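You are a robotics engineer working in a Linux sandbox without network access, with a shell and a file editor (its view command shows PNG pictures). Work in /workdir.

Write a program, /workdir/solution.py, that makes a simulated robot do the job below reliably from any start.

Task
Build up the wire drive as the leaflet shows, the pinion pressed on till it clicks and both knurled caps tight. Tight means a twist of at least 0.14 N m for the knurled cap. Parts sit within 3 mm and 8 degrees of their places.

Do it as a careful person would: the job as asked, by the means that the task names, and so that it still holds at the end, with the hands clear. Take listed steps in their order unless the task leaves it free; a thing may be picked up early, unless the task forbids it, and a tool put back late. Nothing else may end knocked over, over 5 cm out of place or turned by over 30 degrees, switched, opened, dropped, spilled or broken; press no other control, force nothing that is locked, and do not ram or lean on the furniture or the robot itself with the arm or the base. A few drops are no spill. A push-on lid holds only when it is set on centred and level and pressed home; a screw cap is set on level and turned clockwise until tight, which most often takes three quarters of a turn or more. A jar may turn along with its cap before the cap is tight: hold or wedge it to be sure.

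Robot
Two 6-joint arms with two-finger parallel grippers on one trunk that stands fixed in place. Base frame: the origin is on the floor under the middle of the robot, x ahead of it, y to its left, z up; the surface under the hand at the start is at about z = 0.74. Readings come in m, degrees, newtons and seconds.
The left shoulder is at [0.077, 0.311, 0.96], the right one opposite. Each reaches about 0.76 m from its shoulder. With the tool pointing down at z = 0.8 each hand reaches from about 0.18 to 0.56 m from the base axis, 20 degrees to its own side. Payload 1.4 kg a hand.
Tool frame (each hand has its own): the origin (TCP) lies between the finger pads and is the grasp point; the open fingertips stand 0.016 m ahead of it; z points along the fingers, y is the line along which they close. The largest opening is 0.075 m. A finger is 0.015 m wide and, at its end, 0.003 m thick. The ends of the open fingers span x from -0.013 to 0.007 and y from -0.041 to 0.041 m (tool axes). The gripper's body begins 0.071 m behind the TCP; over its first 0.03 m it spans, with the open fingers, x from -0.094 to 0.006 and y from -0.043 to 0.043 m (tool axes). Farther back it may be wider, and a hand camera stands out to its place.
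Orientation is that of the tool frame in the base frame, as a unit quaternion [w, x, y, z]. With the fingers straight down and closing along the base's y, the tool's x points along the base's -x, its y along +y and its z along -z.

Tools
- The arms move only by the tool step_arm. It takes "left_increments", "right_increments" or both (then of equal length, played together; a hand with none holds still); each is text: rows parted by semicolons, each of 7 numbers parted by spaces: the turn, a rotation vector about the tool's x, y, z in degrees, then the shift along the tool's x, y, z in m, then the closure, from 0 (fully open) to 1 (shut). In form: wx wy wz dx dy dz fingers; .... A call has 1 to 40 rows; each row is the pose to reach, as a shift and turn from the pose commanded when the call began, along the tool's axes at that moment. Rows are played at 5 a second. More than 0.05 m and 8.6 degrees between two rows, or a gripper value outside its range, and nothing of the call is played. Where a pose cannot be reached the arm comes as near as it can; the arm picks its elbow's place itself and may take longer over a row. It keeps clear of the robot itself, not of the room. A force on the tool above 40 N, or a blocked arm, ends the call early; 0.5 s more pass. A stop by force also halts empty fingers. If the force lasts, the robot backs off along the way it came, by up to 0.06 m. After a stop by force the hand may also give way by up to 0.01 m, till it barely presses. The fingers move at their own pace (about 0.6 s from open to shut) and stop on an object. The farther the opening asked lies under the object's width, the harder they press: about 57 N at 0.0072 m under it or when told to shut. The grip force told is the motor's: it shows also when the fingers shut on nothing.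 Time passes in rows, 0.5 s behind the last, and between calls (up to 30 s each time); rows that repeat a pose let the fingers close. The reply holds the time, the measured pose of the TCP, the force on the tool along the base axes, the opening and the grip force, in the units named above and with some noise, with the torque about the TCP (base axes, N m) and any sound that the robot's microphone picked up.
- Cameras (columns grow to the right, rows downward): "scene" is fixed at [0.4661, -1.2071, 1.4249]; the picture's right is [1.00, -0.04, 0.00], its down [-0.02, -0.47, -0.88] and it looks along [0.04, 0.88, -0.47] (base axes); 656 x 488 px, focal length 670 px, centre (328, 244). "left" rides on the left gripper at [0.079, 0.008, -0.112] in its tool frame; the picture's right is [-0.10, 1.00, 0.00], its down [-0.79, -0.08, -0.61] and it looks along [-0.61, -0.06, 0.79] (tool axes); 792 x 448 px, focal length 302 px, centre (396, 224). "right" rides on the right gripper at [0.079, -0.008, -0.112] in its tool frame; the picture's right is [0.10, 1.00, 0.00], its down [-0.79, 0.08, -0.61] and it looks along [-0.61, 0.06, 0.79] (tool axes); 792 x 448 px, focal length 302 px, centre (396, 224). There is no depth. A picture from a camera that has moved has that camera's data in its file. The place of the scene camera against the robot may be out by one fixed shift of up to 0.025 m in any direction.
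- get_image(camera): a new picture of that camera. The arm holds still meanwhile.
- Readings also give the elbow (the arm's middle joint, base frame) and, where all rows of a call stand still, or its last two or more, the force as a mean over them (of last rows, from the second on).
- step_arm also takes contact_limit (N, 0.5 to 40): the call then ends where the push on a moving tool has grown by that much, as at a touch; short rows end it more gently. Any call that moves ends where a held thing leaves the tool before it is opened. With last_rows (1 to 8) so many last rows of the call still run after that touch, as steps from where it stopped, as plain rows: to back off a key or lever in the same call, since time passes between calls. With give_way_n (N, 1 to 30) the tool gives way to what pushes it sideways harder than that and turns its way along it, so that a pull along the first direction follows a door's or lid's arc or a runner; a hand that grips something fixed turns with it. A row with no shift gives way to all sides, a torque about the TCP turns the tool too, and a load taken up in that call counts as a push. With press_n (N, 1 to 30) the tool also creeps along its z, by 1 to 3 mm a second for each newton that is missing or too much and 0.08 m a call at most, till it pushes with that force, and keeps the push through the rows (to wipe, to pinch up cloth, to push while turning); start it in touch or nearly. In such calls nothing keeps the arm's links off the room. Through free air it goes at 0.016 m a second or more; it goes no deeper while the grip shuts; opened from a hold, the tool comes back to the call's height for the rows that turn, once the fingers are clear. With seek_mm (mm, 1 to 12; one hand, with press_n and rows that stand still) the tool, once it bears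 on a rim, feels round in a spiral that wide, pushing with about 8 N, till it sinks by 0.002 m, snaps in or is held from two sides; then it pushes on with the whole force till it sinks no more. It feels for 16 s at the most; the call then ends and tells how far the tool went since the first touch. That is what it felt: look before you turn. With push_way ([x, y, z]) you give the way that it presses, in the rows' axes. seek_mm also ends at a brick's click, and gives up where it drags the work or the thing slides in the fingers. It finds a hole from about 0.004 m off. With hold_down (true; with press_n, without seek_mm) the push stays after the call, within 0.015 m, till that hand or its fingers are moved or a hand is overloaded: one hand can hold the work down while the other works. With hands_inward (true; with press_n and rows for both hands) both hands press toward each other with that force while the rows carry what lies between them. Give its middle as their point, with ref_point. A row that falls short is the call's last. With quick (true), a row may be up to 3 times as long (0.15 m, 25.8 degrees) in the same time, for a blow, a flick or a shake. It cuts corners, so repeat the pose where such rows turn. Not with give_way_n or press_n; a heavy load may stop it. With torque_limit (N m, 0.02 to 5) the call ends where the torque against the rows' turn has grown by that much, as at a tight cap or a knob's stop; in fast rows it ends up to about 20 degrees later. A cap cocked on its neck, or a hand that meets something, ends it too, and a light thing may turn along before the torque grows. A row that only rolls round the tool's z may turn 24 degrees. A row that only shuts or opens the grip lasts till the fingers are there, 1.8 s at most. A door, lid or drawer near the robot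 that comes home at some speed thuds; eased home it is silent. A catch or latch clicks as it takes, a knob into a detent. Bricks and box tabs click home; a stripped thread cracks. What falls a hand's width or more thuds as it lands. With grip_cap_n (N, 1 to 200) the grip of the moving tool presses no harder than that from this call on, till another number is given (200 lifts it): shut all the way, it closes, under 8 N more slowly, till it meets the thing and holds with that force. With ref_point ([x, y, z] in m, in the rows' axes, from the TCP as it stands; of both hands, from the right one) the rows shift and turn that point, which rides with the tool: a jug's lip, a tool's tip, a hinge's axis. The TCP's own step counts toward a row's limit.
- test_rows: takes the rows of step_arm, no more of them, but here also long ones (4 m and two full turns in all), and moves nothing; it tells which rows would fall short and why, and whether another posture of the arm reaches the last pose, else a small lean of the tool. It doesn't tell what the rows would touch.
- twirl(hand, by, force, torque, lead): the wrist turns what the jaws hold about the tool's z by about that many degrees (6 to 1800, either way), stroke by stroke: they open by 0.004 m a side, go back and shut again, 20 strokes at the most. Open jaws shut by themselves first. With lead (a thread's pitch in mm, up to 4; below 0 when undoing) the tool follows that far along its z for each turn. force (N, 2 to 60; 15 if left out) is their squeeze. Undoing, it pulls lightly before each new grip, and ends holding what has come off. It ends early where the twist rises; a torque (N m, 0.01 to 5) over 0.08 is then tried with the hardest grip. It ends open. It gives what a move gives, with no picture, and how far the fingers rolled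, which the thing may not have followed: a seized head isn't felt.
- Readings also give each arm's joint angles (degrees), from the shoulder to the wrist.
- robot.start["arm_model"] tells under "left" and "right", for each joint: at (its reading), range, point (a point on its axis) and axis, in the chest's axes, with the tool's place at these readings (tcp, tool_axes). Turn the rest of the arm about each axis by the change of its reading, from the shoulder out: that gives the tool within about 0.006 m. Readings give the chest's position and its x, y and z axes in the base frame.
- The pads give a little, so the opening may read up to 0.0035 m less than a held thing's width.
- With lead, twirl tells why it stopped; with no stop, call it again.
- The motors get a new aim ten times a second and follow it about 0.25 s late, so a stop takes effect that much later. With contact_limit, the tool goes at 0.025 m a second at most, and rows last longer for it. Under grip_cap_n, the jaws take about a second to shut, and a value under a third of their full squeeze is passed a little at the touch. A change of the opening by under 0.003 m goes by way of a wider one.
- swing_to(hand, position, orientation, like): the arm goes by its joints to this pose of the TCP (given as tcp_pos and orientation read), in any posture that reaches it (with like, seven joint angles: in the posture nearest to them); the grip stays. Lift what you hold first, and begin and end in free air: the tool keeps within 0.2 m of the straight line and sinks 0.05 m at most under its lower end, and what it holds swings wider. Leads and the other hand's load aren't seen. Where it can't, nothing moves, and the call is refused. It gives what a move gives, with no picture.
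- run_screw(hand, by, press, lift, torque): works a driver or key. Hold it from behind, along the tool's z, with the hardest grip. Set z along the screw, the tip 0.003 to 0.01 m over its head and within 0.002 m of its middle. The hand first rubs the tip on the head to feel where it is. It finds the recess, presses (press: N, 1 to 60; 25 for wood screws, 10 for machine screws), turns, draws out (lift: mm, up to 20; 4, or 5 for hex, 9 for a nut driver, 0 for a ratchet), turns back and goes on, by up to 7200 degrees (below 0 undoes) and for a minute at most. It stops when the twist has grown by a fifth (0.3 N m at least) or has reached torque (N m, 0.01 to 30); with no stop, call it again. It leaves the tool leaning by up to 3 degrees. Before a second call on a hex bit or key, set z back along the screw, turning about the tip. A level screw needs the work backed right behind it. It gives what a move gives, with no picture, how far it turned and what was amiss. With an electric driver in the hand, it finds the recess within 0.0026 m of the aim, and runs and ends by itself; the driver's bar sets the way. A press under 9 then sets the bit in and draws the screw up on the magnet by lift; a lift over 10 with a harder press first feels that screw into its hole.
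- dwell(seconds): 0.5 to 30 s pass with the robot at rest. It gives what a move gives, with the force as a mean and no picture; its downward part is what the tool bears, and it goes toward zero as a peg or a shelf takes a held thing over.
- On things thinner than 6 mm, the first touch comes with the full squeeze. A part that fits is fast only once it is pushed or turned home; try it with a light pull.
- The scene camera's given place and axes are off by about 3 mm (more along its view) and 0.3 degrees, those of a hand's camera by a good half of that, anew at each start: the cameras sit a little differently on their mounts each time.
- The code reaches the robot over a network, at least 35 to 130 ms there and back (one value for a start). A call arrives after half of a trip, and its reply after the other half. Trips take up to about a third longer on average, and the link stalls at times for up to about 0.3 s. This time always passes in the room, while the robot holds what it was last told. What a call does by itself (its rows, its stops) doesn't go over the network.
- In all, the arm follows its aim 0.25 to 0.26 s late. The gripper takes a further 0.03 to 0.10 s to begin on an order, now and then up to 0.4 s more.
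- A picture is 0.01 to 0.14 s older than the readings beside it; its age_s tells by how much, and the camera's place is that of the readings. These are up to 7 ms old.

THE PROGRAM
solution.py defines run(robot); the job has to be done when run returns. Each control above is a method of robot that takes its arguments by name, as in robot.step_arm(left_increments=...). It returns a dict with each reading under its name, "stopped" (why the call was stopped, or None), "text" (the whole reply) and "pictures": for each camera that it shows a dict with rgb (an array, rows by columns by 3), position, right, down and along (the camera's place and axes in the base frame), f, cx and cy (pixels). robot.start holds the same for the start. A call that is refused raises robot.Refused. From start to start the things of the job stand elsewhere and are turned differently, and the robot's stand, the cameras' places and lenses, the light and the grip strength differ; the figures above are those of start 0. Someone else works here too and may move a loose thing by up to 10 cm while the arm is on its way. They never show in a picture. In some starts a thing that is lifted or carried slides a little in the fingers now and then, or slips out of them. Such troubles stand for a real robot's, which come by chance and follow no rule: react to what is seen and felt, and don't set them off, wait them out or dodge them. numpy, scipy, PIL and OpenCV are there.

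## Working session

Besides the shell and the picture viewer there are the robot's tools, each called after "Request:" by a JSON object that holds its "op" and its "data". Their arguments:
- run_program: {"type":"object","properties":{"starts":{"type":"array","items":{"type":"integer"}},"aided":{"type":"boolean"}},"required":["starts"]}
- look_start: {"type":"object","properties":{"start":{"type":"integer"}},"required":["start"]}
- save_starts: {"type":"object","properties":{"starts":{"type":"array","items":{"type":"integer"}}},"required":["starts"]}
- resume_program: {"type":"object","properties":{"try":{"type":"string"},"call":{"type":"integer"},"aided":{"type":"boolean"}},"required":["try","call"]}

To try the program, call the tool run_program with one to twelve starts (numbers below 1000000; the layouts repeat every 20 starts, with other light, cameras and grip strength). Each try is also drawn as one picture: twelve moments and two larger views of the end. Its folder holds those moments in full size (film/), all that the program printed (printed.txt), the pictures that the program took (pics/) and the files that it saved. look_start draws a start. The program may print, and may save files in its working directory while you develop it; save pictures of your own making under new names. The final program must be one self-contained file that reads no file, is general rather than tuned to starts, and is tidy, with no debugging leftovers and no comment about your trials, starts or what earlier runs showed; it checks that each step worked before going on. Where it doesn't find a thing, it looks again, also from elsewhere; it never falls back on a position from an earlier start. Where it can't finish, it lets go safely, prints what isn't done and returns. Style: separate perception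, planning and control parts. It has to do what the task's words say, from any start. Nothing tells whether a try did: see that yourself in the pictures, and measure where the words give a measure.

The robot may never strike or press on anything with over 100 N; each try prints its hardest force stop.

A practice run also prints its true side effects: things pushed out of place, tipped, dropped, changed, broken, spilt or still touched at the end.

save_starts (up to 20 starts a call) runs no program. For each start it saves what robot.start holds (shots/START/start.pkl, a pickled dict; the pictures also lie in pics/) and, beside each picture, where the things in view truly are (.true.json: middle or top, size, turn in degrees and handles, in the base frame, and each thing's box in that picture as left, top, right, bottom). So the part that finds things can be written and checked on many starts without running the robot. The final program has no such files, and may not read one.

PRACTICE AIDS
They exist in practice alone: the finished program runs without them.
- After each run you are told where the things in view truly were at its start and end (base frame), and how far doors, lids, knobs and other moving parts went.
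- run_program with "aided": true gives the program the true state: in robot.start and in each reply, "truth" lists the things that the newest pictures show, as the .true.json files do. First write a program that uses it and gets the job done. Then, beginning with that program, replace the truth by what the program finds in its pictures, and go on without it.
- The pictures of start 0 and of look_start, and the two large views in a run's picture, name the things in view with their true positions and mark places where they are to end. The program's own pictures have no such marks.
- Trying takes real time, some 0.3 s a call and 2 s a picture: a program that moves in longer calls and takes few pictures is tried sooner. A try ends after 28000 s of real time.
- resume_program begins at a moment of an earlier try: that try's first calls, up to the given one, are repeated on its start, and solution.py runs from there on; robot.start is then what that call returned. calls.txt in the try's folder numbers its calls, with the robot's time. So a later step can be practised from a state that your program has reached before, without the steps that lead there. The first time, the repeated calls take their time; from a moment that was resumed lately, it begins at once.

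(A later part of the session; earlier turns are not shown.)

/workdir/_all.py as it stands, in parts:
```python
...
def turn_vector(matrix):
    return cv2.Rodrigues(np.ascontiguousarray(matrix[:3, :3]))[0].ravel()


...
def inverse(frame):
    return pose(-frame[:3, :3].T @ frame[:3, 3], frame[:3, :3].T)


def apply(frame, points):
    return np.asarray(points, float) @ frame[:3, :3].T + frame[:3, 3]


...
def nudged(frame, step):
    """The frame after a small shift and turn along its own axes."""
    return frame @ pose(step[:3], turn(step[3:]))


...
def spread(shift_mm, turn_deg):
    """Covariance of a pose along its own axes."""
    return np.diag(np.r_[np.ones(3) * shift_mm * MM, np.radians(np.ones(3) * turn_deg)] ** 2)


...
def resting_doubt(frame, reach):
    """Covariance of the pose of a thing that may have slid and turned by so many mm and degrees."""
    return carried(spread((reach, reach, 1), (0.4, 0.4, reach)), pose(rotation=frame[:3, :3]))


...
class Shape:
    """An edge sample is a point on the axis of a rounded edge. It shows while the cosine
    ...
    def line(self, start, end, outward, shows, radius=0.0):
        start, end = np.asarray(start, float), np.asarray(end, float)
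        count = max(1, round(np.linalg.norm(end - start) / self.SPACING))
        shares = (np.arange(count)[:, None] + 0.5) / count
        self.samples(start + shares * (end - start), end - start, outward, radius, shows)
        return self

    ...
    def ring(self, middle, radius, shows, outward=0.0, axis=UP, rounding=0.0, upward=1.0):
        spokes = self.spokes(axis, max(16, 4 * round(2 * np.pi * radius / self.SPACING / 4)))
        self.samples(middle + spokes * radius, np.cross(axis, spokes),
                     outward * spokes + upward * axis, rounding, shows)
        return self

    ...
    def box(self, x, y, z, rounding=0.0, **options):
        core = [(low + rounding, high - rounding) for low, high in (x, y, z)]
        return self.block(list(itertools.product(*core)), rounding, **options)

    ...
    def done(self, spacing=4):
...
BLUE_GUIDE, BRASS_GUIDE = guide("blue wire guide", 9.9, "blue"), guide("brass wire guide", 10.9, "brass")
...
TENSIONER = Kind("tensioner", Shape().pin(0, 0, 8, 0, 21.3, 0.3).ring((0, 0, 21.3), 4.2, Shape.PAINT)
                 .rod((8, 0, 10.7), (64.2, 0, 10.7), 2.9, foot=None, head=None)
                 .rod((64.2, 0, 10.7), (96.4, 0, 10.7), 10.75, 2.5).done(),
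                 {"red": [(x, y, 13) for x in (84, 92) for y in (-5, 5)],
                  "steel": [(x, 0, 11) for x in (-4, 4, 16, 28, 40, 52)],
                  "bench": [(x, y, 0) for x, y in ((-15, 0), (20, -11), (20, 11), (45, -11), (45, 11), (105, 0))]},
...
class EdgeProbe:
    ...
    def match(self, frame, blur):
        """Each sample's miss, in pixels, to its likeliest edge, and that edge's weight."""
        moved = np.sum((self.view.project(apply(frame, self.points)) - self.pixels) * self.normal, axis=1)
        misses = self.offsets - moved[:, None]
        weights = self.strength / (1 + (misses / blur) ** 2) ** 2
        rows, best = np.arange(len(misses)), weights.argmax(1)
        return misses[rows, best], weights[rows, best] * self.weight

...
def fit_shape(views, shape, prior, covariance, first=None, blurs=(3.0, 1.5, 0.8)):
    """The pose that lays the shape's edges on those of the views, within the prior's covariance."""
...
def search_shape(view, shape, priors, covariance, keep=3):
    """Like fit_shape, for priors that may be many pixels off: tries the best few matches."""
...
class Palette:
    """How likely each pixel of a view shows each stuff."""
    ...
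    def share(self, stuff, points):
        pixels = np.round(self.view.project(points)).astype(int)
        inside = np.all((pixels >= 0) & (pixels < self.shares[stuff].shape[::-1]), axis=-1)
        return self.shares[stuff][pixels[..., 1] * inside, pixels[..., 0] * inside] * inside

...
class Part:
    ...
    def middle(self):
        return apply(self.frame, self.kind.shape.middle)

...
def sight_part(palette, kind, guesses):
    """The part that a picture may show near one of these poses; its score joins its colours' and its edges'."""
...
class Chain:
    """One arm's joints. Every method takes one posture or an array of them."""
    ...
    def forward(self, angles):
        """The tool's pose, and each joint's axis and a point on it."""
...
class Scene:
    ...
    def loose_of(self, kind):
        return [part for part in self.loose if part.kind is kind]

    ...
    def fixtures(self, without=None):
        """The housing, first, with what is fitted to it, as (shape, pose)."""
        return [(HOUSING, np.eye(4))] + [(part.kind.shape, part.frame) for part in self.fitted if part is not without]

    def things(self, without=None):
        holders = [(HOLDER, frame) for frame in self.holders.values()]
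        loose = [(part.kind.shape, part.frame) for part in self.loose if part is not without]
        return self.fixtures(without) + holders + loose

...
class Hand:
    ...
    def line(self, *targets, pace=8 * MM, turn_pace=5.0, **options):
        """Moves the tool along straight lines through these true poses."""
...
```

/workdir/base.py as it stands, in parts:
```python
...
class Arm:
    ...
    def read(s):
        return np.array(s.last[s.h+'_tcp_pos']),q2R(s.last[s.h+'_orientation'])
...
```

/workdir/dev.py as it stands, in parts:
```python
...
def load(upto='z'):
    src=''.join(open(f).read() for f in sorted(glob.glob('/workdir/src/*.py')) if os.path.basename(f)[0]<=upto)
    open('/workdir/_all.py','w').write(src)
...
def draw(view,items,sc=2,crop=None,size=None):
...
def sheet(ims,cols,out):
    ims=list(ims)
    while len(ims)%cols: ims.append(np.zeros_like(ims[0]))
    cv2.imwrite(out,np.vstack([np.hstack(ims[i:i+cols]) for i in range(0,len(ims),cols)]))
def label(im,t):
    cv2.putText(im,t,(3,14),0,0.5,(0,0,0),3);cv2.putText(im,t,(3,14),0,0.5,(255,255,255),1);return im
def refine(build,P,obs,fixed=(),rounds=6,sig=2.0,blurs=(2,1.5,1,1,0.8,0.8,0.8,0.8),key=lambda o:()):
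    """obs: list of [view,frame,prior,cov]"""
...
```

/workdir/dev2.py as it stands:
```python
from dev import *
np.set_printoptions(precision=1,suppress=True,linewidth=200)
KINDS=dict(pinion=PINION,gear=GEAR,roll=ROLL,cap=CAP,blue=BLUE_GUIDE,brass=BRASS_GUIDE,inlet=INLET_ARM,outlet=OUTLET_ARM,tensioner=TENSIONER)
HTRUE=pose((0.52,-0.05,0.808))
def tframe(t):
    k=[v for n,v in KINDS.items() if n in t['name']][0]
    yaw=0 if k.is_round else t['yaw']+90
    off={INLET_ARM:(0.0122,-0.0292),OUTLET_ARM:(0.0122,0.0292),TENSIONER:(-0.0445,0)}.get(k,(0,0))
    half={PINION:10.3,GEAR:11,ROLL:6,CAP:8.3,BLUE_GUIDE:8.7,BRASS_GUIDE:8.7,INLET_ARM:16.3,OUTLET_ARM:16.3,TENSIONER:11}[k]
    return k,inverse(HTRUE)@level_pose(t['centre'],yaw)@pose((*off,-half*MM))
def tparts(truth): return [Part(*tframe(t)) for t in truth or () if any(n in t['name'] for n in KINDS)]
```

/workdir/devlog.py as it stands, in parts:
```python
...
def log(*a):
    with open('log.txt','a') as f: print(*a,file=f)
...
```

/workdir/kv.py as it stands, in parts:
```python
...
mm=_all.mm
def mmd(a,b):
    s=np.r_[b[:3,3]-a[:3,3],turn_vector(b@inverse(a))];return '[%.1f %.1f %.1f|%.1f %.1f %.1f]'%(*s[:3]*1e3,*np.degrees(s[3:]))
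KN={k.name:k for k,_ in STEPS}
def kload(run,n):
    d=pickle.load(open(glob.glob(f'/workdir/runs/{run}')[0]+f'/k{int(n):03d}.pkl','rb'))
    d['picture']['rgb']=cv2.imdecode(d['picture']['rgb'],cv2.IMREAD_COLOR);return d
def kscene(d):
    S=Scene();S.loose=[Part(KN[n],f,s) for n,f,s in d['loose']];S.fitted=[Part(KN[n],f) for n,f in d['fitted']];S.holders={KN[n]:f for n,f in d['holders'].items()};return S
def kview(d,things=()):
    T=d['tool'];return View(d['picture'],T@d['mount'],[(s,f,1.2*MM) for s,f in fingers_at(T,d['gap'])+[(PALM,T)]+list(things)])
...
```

```bash
cd /workdir && cat exp_fric.py; head -c 1500 runs/018_start0/calls.txt; ls runs/018_start0 | grep -v "^k" ; cat runs/018_start0/printed.txt
```

```text
def run(robot):
    cal=Calibration({s:Chain(robot.start,s) for s in ('left','right')})
    H={s:Hand(robot,s,cal) for s in ('left','right')}
    cmd={s:H[s].reading for s in H};qc={s:H[s].angles for s in H};data=[]
    def go(tag,Q,g=1,**o):
        a={}
        for s in Q:
            T=H[s].chain.tool(np.array(Q[s]))
            a[s+'_increments']=';'.join(' '.join('%.6f'%v for v in (*np.degrees(x[3:]),*x[:3],g)) for x in (step_between(cmd[s],t) for t in T))
            cmd[s]=T[-1];qc[s]=Q[s][-1]
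        r=robot.step_arm(**a,**o)
        for s in H: H[s].note(r)
        data.append(dict(tag=tag,t=r['time_s'],text=r['text'],**{s:dict(qc=qc[s],rows=Q.get(s),q=H[s].angles,F=H[s].force,T=H[s].torque) for s in H}))
    def ik(s,p,yaw,tilt): return H[s].chain.solve([pose(p,tool_rotation(yaw,tilt))])[0][0]
    q0={'right':ik('right',(0.52,-0.06,0.90),30,25),'left':ik('left',(0.55,0.3,0.88),0,30)}
    go('up',{s:np.linspace(qc[s],ik(s,(0.4,0.3*H[s].sign,0.98),0,15),15)[1:] for s in H})
    go('go',{s:np.linspace(qc[s],q0[s],15)[1:] for s in H})
    for i in range(2): go('hold',{s:[qc[s]] for s in H})
    for j in range(6):
        for d in (0.6,0.03,0.06,0.1,0.2,-0.03,-0.03,-0.06,-0.1,-0.2,-0.6,0,0.3,-0.3):
            go('j%d'%j,{s:[qc[s]+np.radians(d)*np.eye(6)[j]] for s in H})
    rng=np.random.default_rng(0)
    for i in range(60):
        sc=rng.choice([0.05,0.15,0.5]);n=rng.choice([1,1,3])
        go('rand',{s:np.linspace(qc[s],qc[s]+0.15*(q0[s]-qc[s])+np.radians(rng.normal(size=6)*sc),n+1)[1:] for s in H})
        if i%10==0: go('hold',{s:[qc[s]] for s in H})
    for i in range(12):
        off=rng.normal(size=3)*(0.0015,0.0015,0)
        for z in (12,8,4,0,-4):
            go('z%d'%z,{'right':[ik('right',off+(0.52,-0.06,0.90+z*1e-3),30,25)],'left':[ik('left',off+(0.55,0.3,0.88+z*1e-3),0,30)]})
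    go('to',{'left':[ik('left',(0.55,0.3,z),0,30) for z in np.arange(0.87,0.775,-0.01)]})
    for z in np.arange(0.775,0.72,-0.002):
        go('press',{'left':[ik('left',(0.55,0.3,z),0,30)]})
        if H['left'].force[2]>24:break
    for z in np.arange(z+0.002,z+0.03,0.002):
        go('lift',{'left':[ik('left',(0.55,0.3,z),0,30)]})
    pickle.dump((data,cal.chains),open('fric.pkl','wb')) if 0 else pickle.dump((data,robot.start),open('fric.pkl','wb'))
1 4.1 s step_arm
2 4.1 s get_image
3 10.0 s step_arm
4 10.1 s get_image
5 13.3 s step_arm
6 13.3 s get_image
7 17.4 s step_arm
8 17.5 s get_image
9 20.6 s step_arm
10 20.7 s get_image
11 24.1 s step_arm
12 24.1 s get_image
13 50.2 s step_arm
14 54.1 s step_arm
15 54.2 s get_image
16 57.5 s step_arm
17 57.6 s get_image
18 60.8 s step_arm
19 60.9 s get_image
20 65.0 s step_arm
21 65.1 s get_image
22 68.1 s step_arm
23 68.2 s get_image
24 71.6 s step_arm
25 71.7 s get_image
26 96.0 s step_arm
27 102.2 s step_arm
28 102.3 s get_image
29 107.5 s step_arm
30 107.5 s get_image
31 110.0 s step_arm
32 111.0 s step_arm
33 111.1 s get_image
34 112.8 s step_arm
35 116.4 s step_arm
36 116.5 s get_image
37 118.6 s step_arm
38 118.6 s get_image
39 121.2 s step_arm
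40 121.2 s get_image
41 123.3 s step_arm
42 124.5 s step_arm
43 124.6 s get_image
44 127.0 s step_arm
45 127.1 s get_image
46 129.4 s step_arm
47 130.4 s step_arm
48 131.4 s step_arm
49 132.4 s step_arm
50 134.2 s step_arm
51 134.3 s get_image
52 141.3 s step_arm
53 145.7 s step_arm
54 145.8 s get_image
55 149.6 s step_arm
56 149.7 s get_image
57 152.3 s step_arm
58 153.3 s step_arm
59 153.4 s get_image
60 155.2 s step_arm
61 158.9 s step_arm
62 159.0 s get_image
63 160.8 s step_arm
64 160.9 s get_image
65 163.5 s step_arm
66 163.6 s get_image
67 166.6 s step_arm
68 167.5 s step_arm
69 168.5 s step_arm
70 170.3 s step_arm
71 170.4 s get_image
72 174.9 s step_arm
73 175.0 s get_image
74 179.0 s step_arm
75 179.1 s get_image
76 181.calls.txt
film
film.png
log.txt
pics
printed.txt
solution.py
start.pkl
```

```bash
cd /workdir && ls runs/*/fric.pkl; cat > t10.py <<'E'
from dev2 import *
np.set_printoptions(precision=2)
for f in glob.glob('runs/*/fric.pkl'):
    data,st=pickle.load(open(f,'rb'));print(f,len(data))
    for s in ('right','left'):
        ch=Chain(st,s);X=[];Y=[];W=[];tags=[]
        for a,b in zip(data,data[1:]):
            if b['tag'] in('press','lift'):break
            X.append(np.degrees(b[s]['qc']-a[s]['qc']));Y.append(np.degrees(b[s]['qc']-b[s]['q']));tags.append(b['tag'])
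            T,ax,pt=ch.forward(b[s]['q']);W.append(np.cross(ax,T[:3,3]-pt)@b[s]['F']+ax@b[s]['T'])
        X,Y,W=map(np.array,(X,Y,W))
        print(s)
        for j in range(6):
            A=np.c_[W[:,j],np.ones(len(W))];c=np.linalg.lstsq(A,Y[:,j],rcond=None)[0]
            big=np.abs(X[:,j])>0.4
            print(' j',j,'lag std %.3f'%Y[:,j].std(),'vs torque',c,'res %.3f'%(Y[:,j]-A@c).std(),'big+ ',Y[X[:,j]>0.4,j].round(2)[:12],'big-',Y[X[:,j]<-0.4,j].round(2)[:12])
E
python t10.py
```

```text
runs/013_start1/fric.pkl
runs/013_start14/fric.pkl
runs/013_start14/fric.pkl 245
right
 j 0 lag std 0.071 vs torque [-0.03  0.1 ] res 0.070 big+  [0.12 0.2  0.06 0.11 0.04 0.12 0.19 0.2  0.15 0.25] big- [ 0.04 -0.   -0.03  0.08  0.01  0.04  0.2 ]
 j 1 lag std 0.191 vs torque [-0.03 -0.02] res 0.191 big+  [-0.01  0.36 -0.28  0.05  0.21  0.21  0.26  0.31  0.57  0.22] big- [-0.57 -0.14 -0.55 -0.01 -0.28  0.05  0.06 -0.23 -0.3  -0.24 -0.33  0.13]
 j 2 lag std 0.350 vs torque [0.06 0.05] res 0.348 big+  [-0.69  0.36  0.19  0.01  0.27  0.23  0.13 -0.43 -0.22  0.37 -1.06 -0.4 ] big- [ 0.29  0.53  0.09 -0.5   0.6   0.73 -0.16  0.21 -0.36 -0.18 -0.66 -0.04]
 j 3 lag std 0.306 vs torque [ 0.05 -0.14] res 0.305 big+  [0.13 0.6  0.01 0.09 0.38 0.36 0.32 0.25 0.23 0.36 0.24 0.17] big- [-0.63 -0.25 -0.29  0.11 -0.85 -0.15 -0.41 -0.2   0.28 -0.54  0.45  0.11]
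 j 4 lag std 0.140 vs torque [-0.06  0.19] res 0.139 big+  [0.45 0.4  0.15 0.27 0.2  0.45] big- [ 0.02  0.29  0.04 -0.22 -0.01]
 j 5 lag std 0.185 vs torque [-0.74  0.01] res 0.184 big+  [ 0.24  0.2   0.21  0.32 -0.16  0.07 -0.03  0.11  0.16  0.27] big- [-0.36 -0.43 -0.52 -0.15 -0.17 -0.38 -0.23 -0.49 -0.35 -0.25 -0.27 -0.29]
left
 j 0 lag std 0.068 vs torque [ 0.   -0.04] res 0.068 big+  [ 0.03  0.13  0.03 -0.07 -0.05 -0.09 -0.08  0.09  0.01] big- [-0.11 -0.13 -0.3  -0.05 -0.13]
 j 1 lag std 0.172 vs torque [-0.13  0.04] res 0.165 big+  [ 0.65  0.04  0.05  0.53  0.15  0.12  0.23 -0.13] big- [-0.01 -0.09 -0.38 -0.17 -0.13 -0.09 -0.27 -0.37 -0.33 -0.16 -0.21 -0.33]
 j 2 lag std 0.275 vs torque [ 0.01 -0.02] res 0.275 big+  [ 0.25 -0.66 -0.26 -0.11  0.2   0.16  0.13 -0.05 -0.09  0.1  -0.07  0.14] big- [-0.73  0.3   0.   -0.08 -0.32 -0.22 -0.27 -0.13 -0.15 -0.31 -0.33 -0.64]
 j 3 lag std 0.287 vs torque [0.02 0.02] res 0.287 big+  [ 0.29  0.22  0.2   0.25  0.28  0.34 -0.06  0.54  0.46  0.67  0.51  0.61] big- [ 0.21 -0.47 -0.33 -0.14 -0.3  -0.41 -0.14 -0.57 -0.63 -0.17 -0.23 -0.24]
 j 4 lag std 0.132 vs torque [-0.05 -0.06] res 0.132 big+  [ 0.31  0.39 -0.12 -0.06 -0.16 -0.02  0.17  0.09] big- [-0.1  -0.21 -0.24 -0.02 -0.12 -0.18]
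 j 5 lag std 0.169 vs torque [-0.42  0.11] res 0.169 big+  [0.22 0.47 0.29 0.28 0.4  0.25 0.1  0.28 0.52] big- [-0.13 -0.2  -0.27 -0.22 -0.13 -0.14 -0.31]
runs/013_start1/fric.pkl 248
right
 j 0 lag std 0.095 vs torque [-0.05 -0.02] res 0.094 big+  [-0.04  0.02  0.14  0.   -0.   -0.19 -0.    0.    0.03  0.06] big- [-0.14 -0.15 -0.14 -0.03 -0.19 -0.02  0.06]
 j 1 lag std 0.194 vs torque [-0.1   0.05] res 0.189 big+  [-0.28  0.42 -0.27 -0.04  0.13  0.25  0.48  0.35  0.42  0.38] big- [-0.26 -0.37 -0.14  0.01 -0.24 -0.08 -0.34  0.   -0.12 -0.09  0.1   0.1 ]
 j 2 lag std 0.366 vs torque [ 0.08 -0.13] res 0.362 big+  [ 0.14 -0.54 -0.74  0.04  0.24 -0.29 -0.13 -0.78 -0.71 -0.29  0.19  0.27] big- [ 0.48  0.46 -0.22 -0.57 -0.59  0.59  0.24 -0.61 -0.56 -0.5  -0.73 -0.42]
 j 3 lag std 0.328 vs torque [-0.   -0.03] res 0.328 big+  [ 0.26  0.63 -0.18  0.39  0.96  0.41  0.3   0.3   0.38  0.68  0.3   0.4 ] big- [-0.54 -0.27  0.07  0.23 -0.08 -0.47  0.11 -0.28 -0.17 -0.02 -0.34 -0.41]
 j 4 lag std 0.158 vs torque [ 0.03 -0.02] res 0.158 big+  [0.11 0.2  0.12 0.14 0.29 0.23] big- [ 0.01 -0.41 -0.42 -0.28 -0.36]
 j 5 lag std 0.187 vs torque [-1.04  0.1 ] res 0.183 big+  [0.37 0.5  0.31 0.37 0.12 0.34 0.36 0.25 0.25 0.49] big- [-0.26 -0.21 -0.29 -0.09 -0.24 -0.25  0.01 -0.42 -0.23 -0.18 -0.49 -0.06]
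left
 j 0 lag std 0.070 vs torque [0.03 0.04] res 0.069 big+  [-0.    0.15  0.07  0.08  0.11  0.12  0.1   0.12 -0.01] big- [ 0.06 -0.22  0.09 -0.16 -0.03]
 j 1 lag std 0.223 vs torque [-0.03 -0.14] res 0.222 big+  [ 0.13 -0.12  0.22  0.39  0.05 -0.02  0.   -0.26] big- [-0.44 -0.22 -0.47 -0.4  -0.41 -0.49 -0.67 -0.51 -0.45 -0.8  -0.91 -0.32]
 j 2 lag std 0.368 vs torque [-0.1   0.32] res 0.364 big+  [-0.11 -0.26 -0.18  0.47  0.88  0.97  0.59  0.79  0.66  0.57  0.75  0.68] big- [0.11 0.16 0.08 0.08 0.61 0.44 0.76 0.52 0.47 0.99 1.18 0.59]
 j 3 lag std 0.355 vs torque [ 0.11 -0.35] res 0.353 big+  [ 0.24  0.17 -0.11 -0.22 -0.18  0.42 -0.28 -0.32 -0.23 -0.43 -0.22 -0.37] big- [-0.59 -0.66 -0.46 -0.01 -0.44 -0.8  -0.19 -0.3  -0.76 -0.88 -1.07 -0.79]
 j 4 lag std 0.173 vs torque [-0.1   0.15] res 0.173 big+  [0.11 0.33 0.54 0.12 0.16 0.15 0.24 0.62] big- [-0.28  0.05 -0.01 -0.18 -0.32 -0.22]
 j 5 lag std 0.143 vs torque [-0.55 -0.05] res 0.142 big+  [-0.01  0.04  0.18  0.1   0.4   0.12  0.08  0.13  0.03] big- [-0.44 -0.51 -0.32 -0.14 -0.33 -0.29 -0.51]
```

```bash
cd /workdir && cat > miss.py <<'E'
import re,sys,glob,numpy as np
np.set_printoptions(precision=1,suppress=True,linewidth=200)
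for r in sys.argv[1:]:
  for d in sorted(glob.glob('runs/'+r)):
    L=open(d+'/log.txt').read().split('\n');print(d);seg={};name=''
    for l in L:
        if l.startswith(('STEP','STROKE')): name=' '.join(l.split()[:3])+l[l.index('call'):].split()[1]
        m=re.match(r'\s+(\w) rows (\d+) (\{.*?\})? ?miss \[(.*?)\]',l)
        if m and not m.group(3) and int(m.group(2))>1: seg.setdefault((name,m.group(1)),[]).append([float(x) for x in m.group(4).split()])
    for k,v in seg.items():
        v=np.array(v)
        if len(v)>3: print('  ',k,len(v),'mean',v.mean(0),'std',v.std(0))
E
python miss.py 018_start0 018_start8 | cut -c1-120; grep -h "stopped" runs/018*/log.txt | sed 's/.*gap [0-9.]* //' | sed 's/row [0-9]*/row N/' | sort | uniq -c
```

```text
runs/018_start0
   ('', 'r') 7 mean [-0.1  0.4 -0.1] std [1.1 0.4 0.9]
   ('', 'l') 6 mean [-0.3 -0.   0.4] std [0.8 0.6 1. ]
   ('STEP pinion right25', 'r') 8 mean [-0.4 -0.3  0.4] std [0.6 0.4 1.6]
   ('STEP drive gear51', 'l') 5 mean [-0.1  0.5 -0.2] std [0.8 0.7 1.8]
   ('STEP drive gear71', 'l') 5 mean [-0.4  0.   0.8] std [0.9 0.8 1.5]
   ('STEP feed roll90', 'l') 5 mean [0.1 0.5 0.4] std [0.8 0.8 1.9]
   ('STEP feed roll109', 'r') 7 mean [-0.7  0.6 -0.2] std [0.9 0.3 1.4]
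   ('STEP blue wire133', 'r') 5 mean [-0.8  0.4  0. ] std [0.8 0.3 1.6]
   ('STEP brass wire152', 'r') 7 mean [-0.6 -0.3 -0.6] std [1.1 0.6 1.6]
   ('STEP knurled cap175', 'l') 5 mean [0.1 0.5 0.4] std [0.4 0.6 1.2]
   ('STROKE right 138194', 'r') 15 mean [0.6 0.4 0.7] std [0.6 1.1 1.5]
   ('STEP knurled cap247', 'l') 8 mean [-0.  -0.4 -0.7] std [0.8 0.7 2.1]
   ('STROKE right 162273', 'r') 19 mean [ 0.5 -0.1  0.2] std [0.5 0.6 1.2]
   ('STROKE right 162334', 'r') 23 mean [ 0.1 -0.3  0.1] std [0.7 0.8 1.3]
   ('STEP inlet pressure394', 'r') 8 mean [-0.6 -0.6 -1. ] std [1.2 1.  2.1]
   ('STEP outlet pressure420', 'r') 8 mean [ 0.4  0.  -0.8] std [1.2 1.1 1.4]
   ('STEP tensioner right446', 'r') 4 mean [1.5 0.6 0.9] std [0.7 0.3 2.1]
   ('STEP tensioner left467', 'l') 14 mean [ 1.7  1.5 -1.1] std [1.1 0.7 1.7]
   ('STEP tensioner left467', 'r') 5 mean [0.6 0.3 0.6] std [0.9 0.6 1.4]
   ('STEP tensioner right513', 'r') 5 mean [  0.7 -39.5 -12.2] std [ 1.  80.7 24.1]
   ('STEP tensioner right526', 'r') 7 mean [0.1 0.5 0.2] std [0.8 0.8 1.5]
runs/018_start8
   ('', 'r') 7 mean [-0.4  0.4  0.2] std [1.3 0.8 0.8]
   ('', 'l') 6 mean [ 0.1  0.3 -0.3] std [0.9 0.7 0.8]
   ('STEP pinion right25', 'r') 6 mean [-0.9 -0.1  0.3] std [0.8 1.  1.1]
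   ('STEP drive gear46', 'l') 6 mean [-0.2  0.  -0.4] std [1.  1.  1.5]
   ('STEP drive gear68', 'l') 7 mean [-0.8  0.5 -1.1] std [1.4 0.6 1.1]
   ('STEP feed roll91', 'r') 5 mean [-0.3  0.   0.1] std [0.7 0.8 1.2]
   ('STEP feed roll111', 'l') 6 mean [-0.7  0.6 -0.4] std [0.8 0.6 1.6]
   ('STEP blue wire133', 'r') 6 mean [-0.3  0.4  0.1] std [0.9 0.4 1. ]
   ('STEP brass wire155', 'r') 32 mean [-0.2 -0.2 -0.3] std [0.8 0.9 1.5]
   ('STEP brass wire236', 'r') 7 mean [0.3 0.1 0.4] std [1.  0.6 1.6]
   ('STEP knurled cap263', 'l') 5 mean [1.2 0.3 0.3] std [0.6 0.6 1.6]
   ('STROKE right 132281', 'r') 16 mean [ 0.2 -0.1  0.4] std [0.5 1.  1.5]
   ('STEP knurled cap338', 'l') 5 mean [ 1.6 -0.9  1. ] std [1.  1.1 1.6]
   ('STROKE right 162357', 'r') 14 mean [ 0.1 -0.1  0.3] std [0.8 0.8 1.2]
   ('STEP inlet pressure406', 'r') 8 mean [-0.5  0.2  0.3] std [2.4 1.3 1.9]
   ('STEP outlet pressure430', 'r') 6 mean [ 0.4 -0.4  0.2] std [1.5 0.9 2.2]
   ('STEP tensioner right452', 'r') 10 mean [ 0.8  0.7 -0.3] std [0.8 1.4 1.1]
   ('STEP tensioner right481', 'r') 8 mean [ 0.7 -0.6 -0.2] std [0.8 1.3 1.8]
      1 stopped in row N (right hand): the held thing left the tool; the commanded pose is now the measured one
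     58 stopped in row N (right hand): the torque grew by the amount asked; the commanded pose is now the measured one
```

```bash
cd /workdir && grep -B1 "gone tensioner" runs/018_start8/log.txt | cut -c1-100; cat > t11.py <<'E'
from kv import *
for run,n in (('018_start0',110),('018_start8',int(sys.argv[1]))):
    d=kload(run,n);S=kscene(d);v=kview(d,S.fixtures());P=Palette(v)
    for p in S.loose_of(TENSIONER):
        s=sight_part(P,TENSIONER,[p.frame]);f=search_shape(v,TENSIONER.shape,[p.frame],resting_doubt(p.frame,3))
        print(run,mm(p.frame[:3,3]),s.score,f.score,f.count,mmd(p.frame,f.frame),{k:P.share(k,apply(f.frame,sp)).round(2) for k,sp in TENSIONER.spots.items()})
E
N=$(grep -B1 "gone tensioner" runs/018_start8/log.txt | head -1 | awk '{print $2}'); python t11.py $N; python kv.py 018_start0 110 018_start8 $N -o -f
```

```text
  pic 137 call 452 t=919 cpu=189
  gone tensioner [-193.4 -183.2  -68. ] 0.09
018_start0 [  53.2 -203.1  -68. ] 0.07418486557699476 0.7688306649219083 81.15530208577017 [0.3 -2.9 -0.6|0.2 -0.1 -0.5] {'red': array([0.9, 1. , 0.9, 1. ], dtype=float32), 'steel': array([0., 0., 0., 0., 0., 0.], dtype=float32), 'bench': array([0., 0., 0., 0., 0., 1.], dtype=float32)}
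018_start0 [ -45.4 -340.   -68. ] 0.09586494624849518 0.6289904694254952 153.69363441277113 [1.4 0.1 -0.2|-0.2 0.0 -0.8] {'red': array([0.4, 0.3, 0.5, 1. ], dtype=float32), 'steel': array([0.2, 0.8, 0. , 0. , 0. , 0. ], dtype=float32), 'bench': array([1., 1., 0., 1., 0., 0.], dtype=float32)}
018_start8 [ -54.5 -302.4  -68. ] 0.1300213226444166 0.6534167082061235 37.110258519211186 [0.5 -0.9 0.3|-0.1 0.0 0.9] {'red': array([0.5, 0.4, 0.9, 0.5], dtype=float32), 'steel': array([0. , 0. , 0. , 0.5, 0.5, 0.4], dtype=float32), 'bench': array([1., 1., 0., 1., 1., 0.], dtype=float32)}
018_start8 [-193.4 -183.2  -68. ] 0.0855287931935777 0.7479719716161448 143.34616836178307 [2.3 -0.9 1.1|0.0 -0.0 -0.5] {'red': array([0.7, 0.9, 0.6, 0.4], dtype=float32), 'steel': array([0.2, 0.2, 0. , 0. , 0. , 0. ], dtype=float32), 'bench': array([1. , 1. , 0.8, 1. , 1. , 0. ], dtype=float32)}
```

View /workdir/v/a.png

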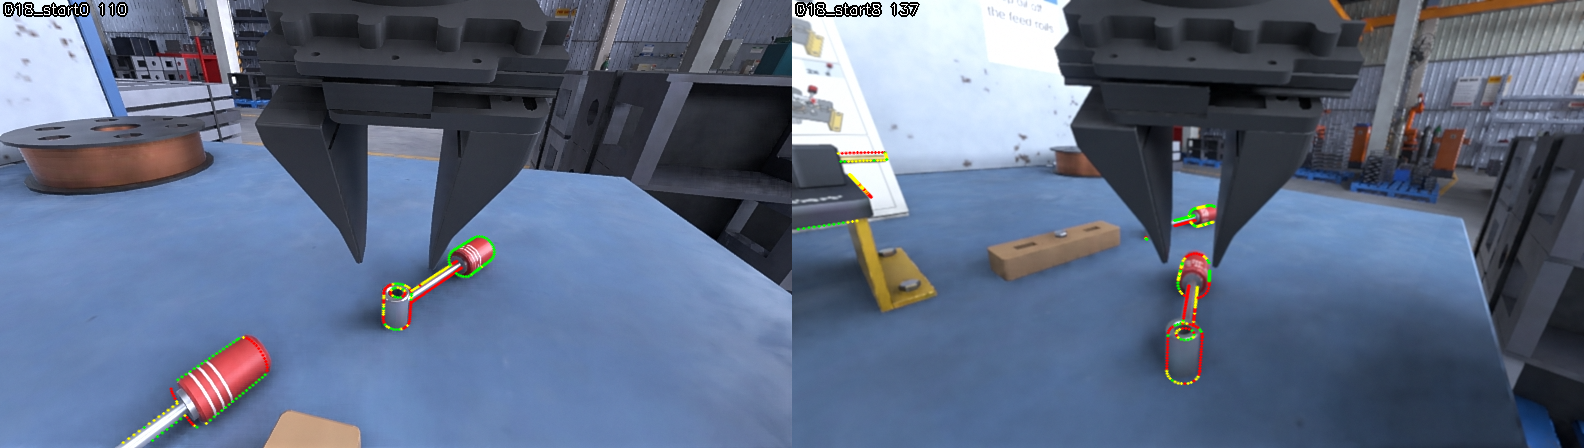

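```bash
cd /workdir && awk '/STEP pinion/,/STEP drive/' runs/018_start3/log.txt | grep -E "aligned|entered|contact|held" | cut -c1-170; for r in 018_start0 018_start3 018_start8; do awk '/STEP inlet/,/STEP tens/' runs/$r/log.txt | grep -E "STEP|aligned|entered|down|held|inspect|grip_cap" | cut -c1-150; done
```

```text
    r rows 6 {'contact_limit': 15} miss [-1.5 -0.9  0.9] F [-3.5 -2.   0.1] T [-1.  1. -6.] gap 34.1 
  held 0.64 0.67 61 [-0.1 0.3 0.3|0.1 -0.0 -0.0] [0.8 1.4 0.4|6.3 -4.2 -1.0]  TRUE [-0.8 -1.7  1.6] yaw -5 tilt 0
    r rows 3 {'contact_limit': 25} miss [-0.9 -1.3 -3.1] F [ 2.2  2.3 -1.3] T [ 2. -2.  3.] gap 16.5 
  held 0.73 0.79 61 [-0.2 -0.3 0.2|0.1 0.0 -0.0] [-1.8 -1.1 1.2|0.2 0.3 -0.5]  TRUE [-1.9 -1.2  0.8] yaw -25 tilt 0
  held 0.75 0.82 61 [-0.3 -0.2 0.2|0.0 0.0 -0.0] [-1.7 -0.9 1.1|0.2 0.4 -0.5]  TRUE [-1.1 -0.8  1. ] yaw -25 tilt 0
  aligned [-1.6 -1.2 18.7|-0.1 0.1 0.1]
  held 0.78 0.83 61 [-0.3 -0.1 0.2|0.0 0.1 -0.0] [-1.4 -0.8 0.9|0.1 0.5 -0.4]  TRUE [-1.1 -0.3  1.3] yaw -25 tilt 0
  aligned [-0.6 -0.7 19.4|0.0 0.1 0.1]
    r rows 6 {'contact_limit': 14} miss [-1.4 -0.5  5.2] F [-3.1 -2.8  9.8] T [0. 0. 0.] gap 16.5 
  held 0.77 0.80 61 [-0.4 -0.2 0.2|0.0 0.1 -0.0] [-1.2 -0.7 0.8|0.2 0.2 -0.3]  TRUE [-0.3 -0.9  0.1] yaw -25 tilt 0
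  entered [-1.7 -1.1 13.6|0.0 0.1 0.1]
  held 0.82 0.82 61 [-0.3 -0.2 0.2|-0.0 0.1 -0.0] [-0.7 -0.5 0.6|0.1 0.2 -0.2]  TRUE [-0.8 -0.1  0.1] yaw -25 tilt 0
  aligned [-0.9 -0.9 17.6|-0.1 0.4 0.1]
    r rows 6 {'contact_limit': 14} miss [-2.  -0.8  5.3] F [-3.8 -2.4 11.5] T [-1.  3.  0.] gap 16.5 
  held 0.80 0.80 61 [-0.2 -0.1 0.2|-0.0 0.1 -0.0] [-0.6 -0.4 0.5|0.1 0.2 -0.2]  TRUE [-0.6 -0.5 -0.3] yaw -25 tilt 0
  entered [-2.4 -1.5 14.0|-0.1 0.5 0.0]
  held 0.83 0.83 61 [-0.1 -0.1 0.1|0.0 0.0 -0.0] [-0.4 -0.2 0.3|0.1 0.0 -0.1]  TRUE [ 0.  -0.1 -0.1] yaw -25 tilt 1
  aligned [-1.0 -0.9 15.8|-0.2 0.6 0.2]
  held 0.81 0.82 61 [-0.1 -0.0 0.1|0.0 0.0 -0.0] [-0.3 -0.2 0.3|0.0 0.0 -0.0]  TRUE [-0.4 -0.1  0.1] yaw -25 tilt 0
  aligned [-0.6 0.1 17.6|-0.1 0.5 0.2]
    r rows 6 {'contact_limit': 14} miss [-1.2 -0.1  5.7] F [-0.8 -0.2 10.7] T [-3.  0.  1.] gap 16.5 
  held 0.81 0.81 61 [-0.1 -0.0 0.0|0.0 0.0 -0.0] [-0.1 -0.1 0.1|0.1 0.0 -0.1]  TRUE [-0.2  0.  -0.4] yaw -25 tilt 0
  entered [-2.8 -0.0 14.1|0.2 0.0 0.2]
  held 0.82 0.82 61 [0.0 -0.0 0.0|-0.0 0.0 0.0] [-0.0 -0.0 0.0|-0.1 0.0 0.1]  TRUE [ 0.1 -0.5  0.5] yaw -25 tilt 0
  aligned [-1.3 1.5 17.2|0.1 0.2 0.2]
  held 0.82 0.82 61 [-0.0 -0.0 0.0|-0.0 0.0 0.0] [-0.1 -0.1 0.1|-0.1 0.0 0.0]  TRUE [ 0.2  0.2 -0.3] yaw -25 tilt 0
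  aligned [-1.4 -0.2 17.0|-0.1 0.3 0.2]
  held 0.82 0.82 61 [-0.0 -0.0 0.0|0.0 -0.1 0.0] [-0.1 -0.1 0.1|-0.0 -0.2 0.1]  TRUE [-0.1  0.3  0.2] yaw -25 tilt 0
  aligned [-1.1 -0.3 17.5|-0.0 0.2 0.1]
    r rows 6 {'contact_limit': 14} miss [-1.1 -0.4  1.2] F [ 0.4 -0.1  0.6] T [-3.  2. -4.] gap 16.5 
  held 0.84 0.84 61 [-0.0 0.0 0.0|0.0 -0.0 -0.0] [-0.0 0.0 0.0|0.0 -0.0 -0.0]  TRUE [-0.2  0.2 -0.1] yaw -25 tilt 0
  entered [0.2 -0.2 8.8|0.1 0.1 0.1]
    r rows 5 {'contact_limit': 30} miss [-0.4  0.4  2.4] F [0.1 0.8 2. ] T [-16.   5.   1.] gap 16.5 heard: snap
STEP inlet pressure arm right hold 2 42 30 yaws -10 0 from [ 118.5 -215.8  -68. ] to [52. 13.  0.] cost 14 call 394 t=818 cpu=137
    r rows 1 {'grip_cap_n': 200} miss [ 0.5 -0.   0.6] F [-1.5 -0.1  2.4] T [-2. -3.  0.] gap 41.1 
  held 0.69 0.79 202 [0.2 0.8 -0.3|1.0 1.0 -1.6] [0.6 1.0 -0.9|0.3 1.0 -4.1] SLID TRUE [ 0.3 -1.9  2.6] yaw -15 tilt 1
  held 0.78 0.78 204 [-0.0 -0.1 0.0|-0.3 -0.1 -0.1] [-0.1 -0.1 0.1|-0.4 -0.1 -0.2]  TRUE [ 0.6 -0.1  0.8] yaw -3 tilt 1
  held 0.77 0.77 204 [-0.0 -0.1 0.1|-0.1 0.0 -0.1] [-0.1 -0.1 0.1|-0.2 0.0 -0.1]  TRUE [ 0.2 -0.5  0.4] yaw -3 tilt 1
  aligned [-2.2 -2.3 32.3|-0.8 0.6 -0.2]
  held 0.76 0.76 204 [-0.0 -0.0 0.0|-0.1 -0.1 -0.0] [-0.0 -0.1 0.1|-0.0 -0.1 -0.0]  TRUE [0.2 0.1 0.7] yaw -3 tilt 1
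  aligned [-1.2 -1.9 34.0|-0.7 0.4 -0.2]
  held 0.75 0.76 203 [-0.0 -0.0 0.0|-0.0 0.0 -0.0] [-0.1 -0.1 0.1|-0.1 0.1 -0.0]  TRUE [ 0.7 -0.6 -0. ] yaw -3 tilt 0
  aligned [-1.7 -2.2 33.7|-0.6 0.1 -0.3]
  held 0.78 0.78 203 [-0.0 -0.0 0.0|-0.0 0.0 -0.0] [-0.0 -0.0 0.0|-0.0 0.0 -0.0]  TRUE [ 0.2 -0.6  0.7] yaw -3 tilt 1
  entered [-0.6 -0.2 27.0|-0.1 -0.2 0.0]
  down [0.3 -0.6 0.6|-0.0 -0.1 -0.0]
  inspect 0.76 0.77 214 [-0.5 -0.9 -0.4|-0.0 0.4 0.5] [-1.3 -1.7 0.2|-0.4 1.0 0.3] TRUE [ 0.2 -1.2 -0.3] yaw 0 tilt 0
STEP outlet pressure arm right hold 0 0 25 yaws -21 0 from [ 127.5 -339.6  -68. ] to [ 52. -13.   0.] cost 16 call 418 t=852 cpu=144
STEP outlet pressure arm right hold 1 78 30 yaws -31 0 from [ 117.3 -264.8  -68. ] to [ 52. -13.   0.] cost 10 call 420 t=857 cpu=146
    r rows 1 {'grip_cap_n': 200} miss [1.7 0.7 1.9] F [ 0.7 -0.6  2.8] T [-8.  9.  3.] gap 26.7 
  held 0.77 0.77 267 [-0.2 -0.1 -0.9|-0.0 0.4 -0.1] [-0.1 0.2 -1.1|0.0 0.5 0.1]  TRUE [-0.3 -1.8  2.1] yaw -30 tilt 0
  held 0.71 0.71 268 [-0.1 -0.1 -0.0|-0.0 0.1 0.2] [-0.3 0.3 -0.2|0.0 0.2 0.5]  TRUE [ 0.6 -1.6  2.4] yaw 3 tilt 1
  held 0.74 0.74 270 [-0.1 0.1 -0.1|0.0 0.1 0.1] [-0.2 0.3 -0.2|0.0 0.2 0.2]  TRUE [ 0.5 -0.7  2.1] yaw 3 tilt 0
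  aligned [-1.5 -1.5 31.6|-0.1 0.8 -0.2]
  held 0.75 0.74 270 [-0.0 0.1 -0.0|0.0 0.0 0.0] [-0.1 0.3 -0.2|0.0 0.1 0.1]  TRUE [ 0.3 -0.5  2.7] yaw 4 tilt 0
  aligned [-1.9 -1.5 33.0|-0.2 0.7 0.1]
  held 0.75 0.75 270 [-0.0 0.1 -0.0|0.0 0.0 0.1] [-0.1 0.3 -0.2|0.1 0.1 0.1]  TRUE [ 0.7 -0.9  2.7] yaw 4 tilt 1
  aligned [-1.3 -1.1 33.0|-0.1 0.3 0.1]
  held 0.75 0.75 270 [0.0 -0.0 -0.0|-0.0 0.0 0.0] [-0.0 0.0 -0.0|-0.0 0.0 0.0]  TRUE [-0.  -1.8  2.3] yaw 4 tilt 1
  entered [-0.8 -0.2 27.4|0.1 -0.1 0.1]
  down [0.2 0.9 -1.6|0.2 -0.2 0.2]
  inspect 0.78 0.79 258 [-0.6 0.3 -1.3|-0.0 0.5 -0.7] [-0.7 0.6 -1.5|0.1 0.7 -0.5] TRUE [ 0.2  0.2 -0.3] yaw 0 tilt 0
STEP tensioner right hold 1 40 25 yaws -124 0 from [ -45.4 -340.   -68. ] to [-10.  68.  15.] cost 16 call 444 t=893 cpu=159
STEP inlet pressure arm right hold 2 42 30 yaws 13 0 from [  70.4 -244.7  -68. ] to [52. 13.  0.] cost 15 call 725 t=1272 cpu=172
    r rows 1 {'grip_cap_n': 200} miss [1.2 1.7 1.4] F [-0.1  0.2  1.5] T [ 1. -3. -1.] gap 40.8 
  held 0.40 0.76 214 [-0.1 0.5 0.9|-0.2 -0.0 0.2] [0.1 1.5 0.1|-0.1 1.2 -6.4] SLID TRUE [ 1.1 -1.6  3.5] yaw 6 tilt 1
  held 0.79 0.79 203 [-0.1 -0.0 -0.0|-0.1 -0.2 -0.4] [-0.1 -0.1 0.0|-0.2 -0.3 -0.6]  TRUE [0.4 0.3 0.5] yaw -3 tilt 1
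  held 0.80 0.80 204 [-0.0 -0.1 0.0|-0.1 -0.1 -0.2] [-0.1 -0.1 0.1|-0.1 -0.1 -0.3]  TRUE [ 0.3 -0.4  0.3] yaw -3 tilt 0
  aligned [-2.4 -1.4 33.4|-0.3 0.7 0.0]
  held 0.80 0.80 203 [-0.0 -0.0 0.0|-0.1 -0.0 -0.1] [-0.1 -0.1 0.1|-0.1 -0.0 -0.2]  TRUE [ 0.  -0.5  0.6] yaw -3 tilt 0
  aligned [-2.1 -1.3 34.1|-0.3 0.6 -0.1]
  held 0.78 0.79 203 [-0.0 -0.1 0.0|-0.1 -0.0 -0.1] [-0.0 -0.1 0.1|-0.1 -0.0 -0.1]  TRUE [-0.6 -0.7  0.6] yaw -4 tilt 0
  aligned [-1.0 -1.3 36.1|-0.3 0.4 -0.2]
  held 0.77 0.77 203 [0.0 0.0 -0.0|-0.0 0.1 0.0] [0.1 0.0 -0.0|-0.0 0.1 0.0]  TRUE [-0.6 -0.6  0.7] yaw -4 tilt 0
  entered [-0.3 -0.4 25.0|-0.2 0.2 -0.2]
  down [-0.4 -0.2 -0.6|-0.3 0.3 -0.2]
  inspect 0.77 0.77 214 [-0.3 -0.7 -0.7|0.2 0.3 -0.7] [-0.7 -1.0 -0.5|0.1 0.7 -0.8] TRUE [-0.3 -0.4 -0.3] yaw -1 tilt 0
STEP outlet pressure arm right hold 0 0 44 yaws 20 0 from [ 189.1 -256.7  -68. ] to [ 52. -13.   0.] cost 31 call 749 t=1307 cpu=184
STEP outlet pressure arm right hold 0 0 44 yaws 20 0 from [ 188.2 -255.8  -68. ] to [ 52. -13.   0.] cost 30 call 755 t=1321 cpu=187
STEP outlet pressure arm right hold 0 0 44 yaws 20 0 from [ 188.  -258.1  -68. ] to [ 52. -13.   0.] cost 30 call 761 t=1332 cpu=190
    r rows 1 {'grip_cap_n': 200} miss [1.1 0.6 2.1] F [-0.6 -0.5  1.9] T [4. 7. 1.] gap 59.1 
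  held 0.71 0.71 313 [0.2 0.1 0.3|-0.2 0.1 0.0] [0.3 0.1 0.3|-0.2 0.1 -0.0]  TRUE [ 1.5 -0.8  6.3] yaw 19 tilt 0
  held 0.68 0.68 310 [-0.1 -0.1 -0.1|-0.1 0.2 -0.1] [-0.1 -0.1 -0.1|-0.1 0.3 -0.1]  TRUE [ 0.1 -0.5 -0.5] yaw 4 tilt 0
  held 0.73 0.73 309 [0.0 0.0 -0.0|0.0 0.1 -0.1] [0.0 -0.0 -0.0|0.0 0.1 -0.1]  TRUE [-0.5  0.5  1.1] yaw 3 tilt 0
  aligned [-3.6 -0.7 33.6|0.1 0.8 -0.3]
  held 0.74 0.74 309 [-0.0 0.0 -0.0|-0.0 0.1 -0.1] [-0.0 0.0 -0.0|-0.0 0.1 -0.1]  TRUE [-0.1  0.2  1.1] yaw 3 tilt 0
  aligned [-2.0 -0.4 33.6|-0.6 1.4 0.3]
  held 0.74 0.75 303 [0.1 0.0 0.0|0.0 -0.1 -0.1] [0.1 0.0 0.0|0.0 -0.1 -0.1]  TRUE [-1.1  0.1  0.2] yaw 3 tilt 0
  aligned [-2.9 -1.3 31.5|-0.4 0.8 0.0]
  held 0.74 0.74 293 [0.0 0.0 0.0|0.0 -0.0 -0.0] [0.0 0.0 0.0|0.0 -0.0 -0.0]  TRUE [-0.6 -0.7 -0.2] yaw 3 tilt 2
  entered [0.2 0.5 26.9|0.1 -0.3 -0.0]
  down [0.3 1.0 1.1|0.1 -0.4 0.0]
  inspect 0.74 0.74 186 [0.1 0.6 -0.4|0.0 0.1 -0.5] [0.1 0.6 -0.4|0.0 0.2 -0.5] TRUE [ 0.2  0.2 -0.3] yaw 0 tilt 0
STEP tensioner right hold 0 0 35 yaws -62 0 from [-126.  -199.9  -68. ] to [-10.  68.  15.] cost 12 call 785 t=1364 cpu=199
STEP inlet pressure arm right hold 0 0 44 yaws -27 0 from [ 177.6 -246.8  -68. ] to [52. 13.  0.] cost 25 call 406 t=840 cpu=169
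    r rows 1 {'grip_cap_n': 200} miss [ 1.4 -0.7  2. ] F [-2.4  0.2  1.6] T [ 0.  1. -4.] gap 59.0 
  held 0.70 0.70 324 [-0.2 -0.3 -0.9|0.1 0.2 -0.1] [-0.2 -0.3 -1.0|0.1 0.3 -0.1]  TRUE [1.9 2.3 4.5] yaw -27 tilt 0
  held 0.66 0.66 324 [0.2 0.1 -0.2|0.0 0.3 0.2] [0.3 0.1 -0.3|0.1 0.5 0.3]  TRUE [ 0.3 -0.4  0.6] yaw -2 tilt 1
  held 0.68 0.68 316 [-0.0 -0.0 -0.1|0.0 0.3 0.1] [0.0 -0.0 -0.1|0.0 0.4 0.2]  TRUE [ 0.  -0.2  0.4] yaw -3 tilt 0
  aligned [-3.0 -1.6 36.3|-0.4 0.9 0.4]
  held 0.68 0.68 316 [-0.0 0.0 0.0|0.0 0.0 0.0] [-0.1 0.0 0.0|0.0 0.0 0.0]  TRUE [-0.8 -0.7  0.6] yaw -3 tilt 0
  aligned [-2.3 -1.1 34.1|-0.2 0.7 0.4]
  held 0.66 0.66 316 [0.1 0.0 -0.0|0.0 -0.1 0.1] [0.2 0.1 -0.0|0.1 -0.1 0.2]  TRUE [-0.4 -0.6  0.3] yaw -3 tilt 0
  aligned [-0.7 -0.2 36.4|0.0 0.3 0.5]
  held 0.66 0.66 293 [-0.0 -0.0 0.0|-0.0 -0.1 0.0] [-0.1 -0.0 0.1|-0.1 -0.0 -0.0]  TRUE [-0.4 -0.5  0.9] yaw -3 tilt 1
  entered [0.1 -0.3 25.8|0.0 -0.1 0.4]
  down [1.3 -0.4 -1.1|-0.2 -0.0 0.2]
  inspect 0.72 0.72 205 [-0.0 -0.6 -0.4|-0.1 0.4 -1.7] [-0.2 -0.6 -0.4|-0.1 0.6 -1.8] TRUE [ 0.2 -0.6 -0.3] yaw -2 tilt 0
STEP outlet pressure arm right hold 1 78 35 yaws -39 0 from [ 110.  -225.7  -68. ] to [ 52. -13.   0.] cost 11 call 430 t=878 cpu=178
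    r rows 1 {'grip_cap_n': 200} miss [0.4 0.3 1.1] F [-2.8 -0.8 -0.3] T [ 5. -4.  3.] gap 26.9 
  held 0.71 0.72 259 [-0.2 -0.1 -0.8|-0.0 0.3 -0.0] [-0.0 0.4 -1.2|0.1 0.5 0.2]  TRUE [-0.2  0.3  1.4] yaw -38 tilt 0
  held 0.70 0.70 260 [-0.3 0.0 -0.2|-0.1 0.3 0.2] [-0.5 0.6 -0.5|-0.1 0.5 0.5]  TRUE [ 0.4 -1.6  2.3] yaw 3 tilt 1
  held 0.71 0.71 260 [-0.0 -0.2 0.0|-0.1 0.1 -0.0] [-0.1 0.0 -0.1|-0.1 0.1 0.0]  TRUE [ 0.1 -0.7  2.5] yaw 3 tilt 1
  aligned [-1.2 -0.5 32.2|-0.4 0.3 -0.3]
  held 0.71 0.71 260 [0.0 -0.1 0.0|-0.0 -0.0 -0.0] [-0.0 0.3 -0.2|-0.0 0.0 0.1]  TRUE [ 0.5 -0.6  1.7] yaw 3 tilt 1
  entered [0.1 0.4 27.0|-0.3 -0.1 -0.2]
  down [-0.8 -0.0 -1.2|-0.2 0.2 -0.2]
  inspect 0.74 0.76 254 [-0.8 -0.1 -0.8|0.2 0.7 -1.0] [-1.2 -0.4 -0.8|0.1 1.3 -1.0] TRUE [-0.8  0.2 -0.3] yaw 0 tilt 0
STEP tensioner right hold 0 0 35 yaws -56 0 from [-193.4 -183.2  -68. ] to [-10.  68.  15.] cost 12 call 450 t=910 cpu=188
```

```bash
cd /workdir && cat > t12.py <<'E'
from kv import *
def build(P,half):
    c=P['c'];top=P['top'];w=P['w'];half=half+P['dh']
    body=Shape().box((-w,w),(-half,half),(0,top),1.0)
    for sx,sy in ((1,0),(-1,0),(0,1),(0,-1)):
        m=np.array([sx*(w-c),sy*(half-c),top-P['cz']]);along=np.array([sy*(w-1),sx*(half-1),0])
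        body.line(m-along,m+along,(sx,sy,1),Shape.NOOK)
        if sy: body.ring(np.array([0,sy*(half+0.1),P['hz']]),P['hr'],(0.4,1.1),axis=np.array([0.,sy,0]))
    return body.box((-3,3),(-6.8,6.8),(-P['peg'],0),bare=lambda middle: middle[2]>-1).done()
obs=[]
for run in ('018_start0','018_start3','018_start8','015_start0','015_start9'):
    for f in sorted(glob.glob(f'runs/{run}/k*.pkl')):
        d=pickle.load(open(f,'rb'))
        if d['load'] and 'guide' in d['load']:
            d=kload(run,int(f[-7:-4]));kind=KN[d['load']];S=kscene(d);v=kview(d,S.things())
            t=[t for t in d['truth'] if t['name']==d['load']]
            if not t or t[0].get('tilt',0)>1.5 or abs(d['tool'][1,3])>0.13: continue
            fr=tframe(t[0])[1]
            obs.append([v,fr,fr,spread(0.7,0.8),kind,run,f[-7:-4],d['tool']@d['held']])
print(len(obs))
P=dict(c=0.3,cz=0.3,top=24.7,w=6,dh=0,hz=16.7,hr=1.1,peg=7)
key=lambda o:(9.9 if o[4] is BLUE_GUIDE else 10.9,)
P=refine(build,P,obs,key=key);print(P)
ims=[label(draw(o[0],[(build(P,*key(o)),o[1])],5,'first',(300,330)),o[5]+o[6]) for o in obs[::max(1,len(obs)//15)]][:15];sheet(ims,5,'v/a.png')
for nm in ('old','new'):
    E={}
    rng=np.random.default_rng(0)
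    for o in obs:
        sh=o[4].shape if nm=='old' else build(P,*key(o))
        pr=nudged(o[2],rng.normal(size=6)*np.r_[.001,.001,.001,.02,.02,.02])
        f=fit_shape([o[0]],sh,pr,spread(2,2.5));E.setdefault((o[4].name,),[]).append(np.r_[mm((f.frame-o[2])[:3,3]),np.degrees(turn_vector(f.frame@inverse(o[2]))),f.score*10,f.count])
    for k,v in E.items(): print(nm,k,len(v),np.mean(v,0),np.std(v,0))
E
export OMP_NUM_THREADS=1 OPENBLAS_NUM_THREADS=1; timeout 500 python t12.py
```

```text
51
score 0.808 0.669
{'c': 0.8, 'cz': 0.79, 'top': 24.59, 'w': 6.0, 'dh': -0.01, 'hz': 15.76, 'hr': 0.02, 'peg': 6.85}
old ('blue wire guide',) 20 [ 0.1  0.2 -0.3  0.  -0.7 -0.2  8.1 47.1] [0.9 0.4 1.2 0.6 0.8 0.8 1.  9.4]
old ('brass wire guide',) 31 [-0.1 -0.1 -0.5 -0.1  0.   0.3  7.9 34.2] [0.5 0.8 0.7 1.3 1.  1.2 1.5 6.9]
new ('blue wire guide',) 20 [-0.1  0.1 -0.1  0.1 -0.4 -0.2  8.2 58.2] [0.9 0.4 1.  0.5 1.1 0.9 1.  9.8]
new ('brass wire guide',) 31 [-0.1 -0.4 -0.3 -0.1  0.1  0.6  7.5 57.3] [0.5 0.7 0.8 1.5 0.9 1.  1.3 6.8]
```

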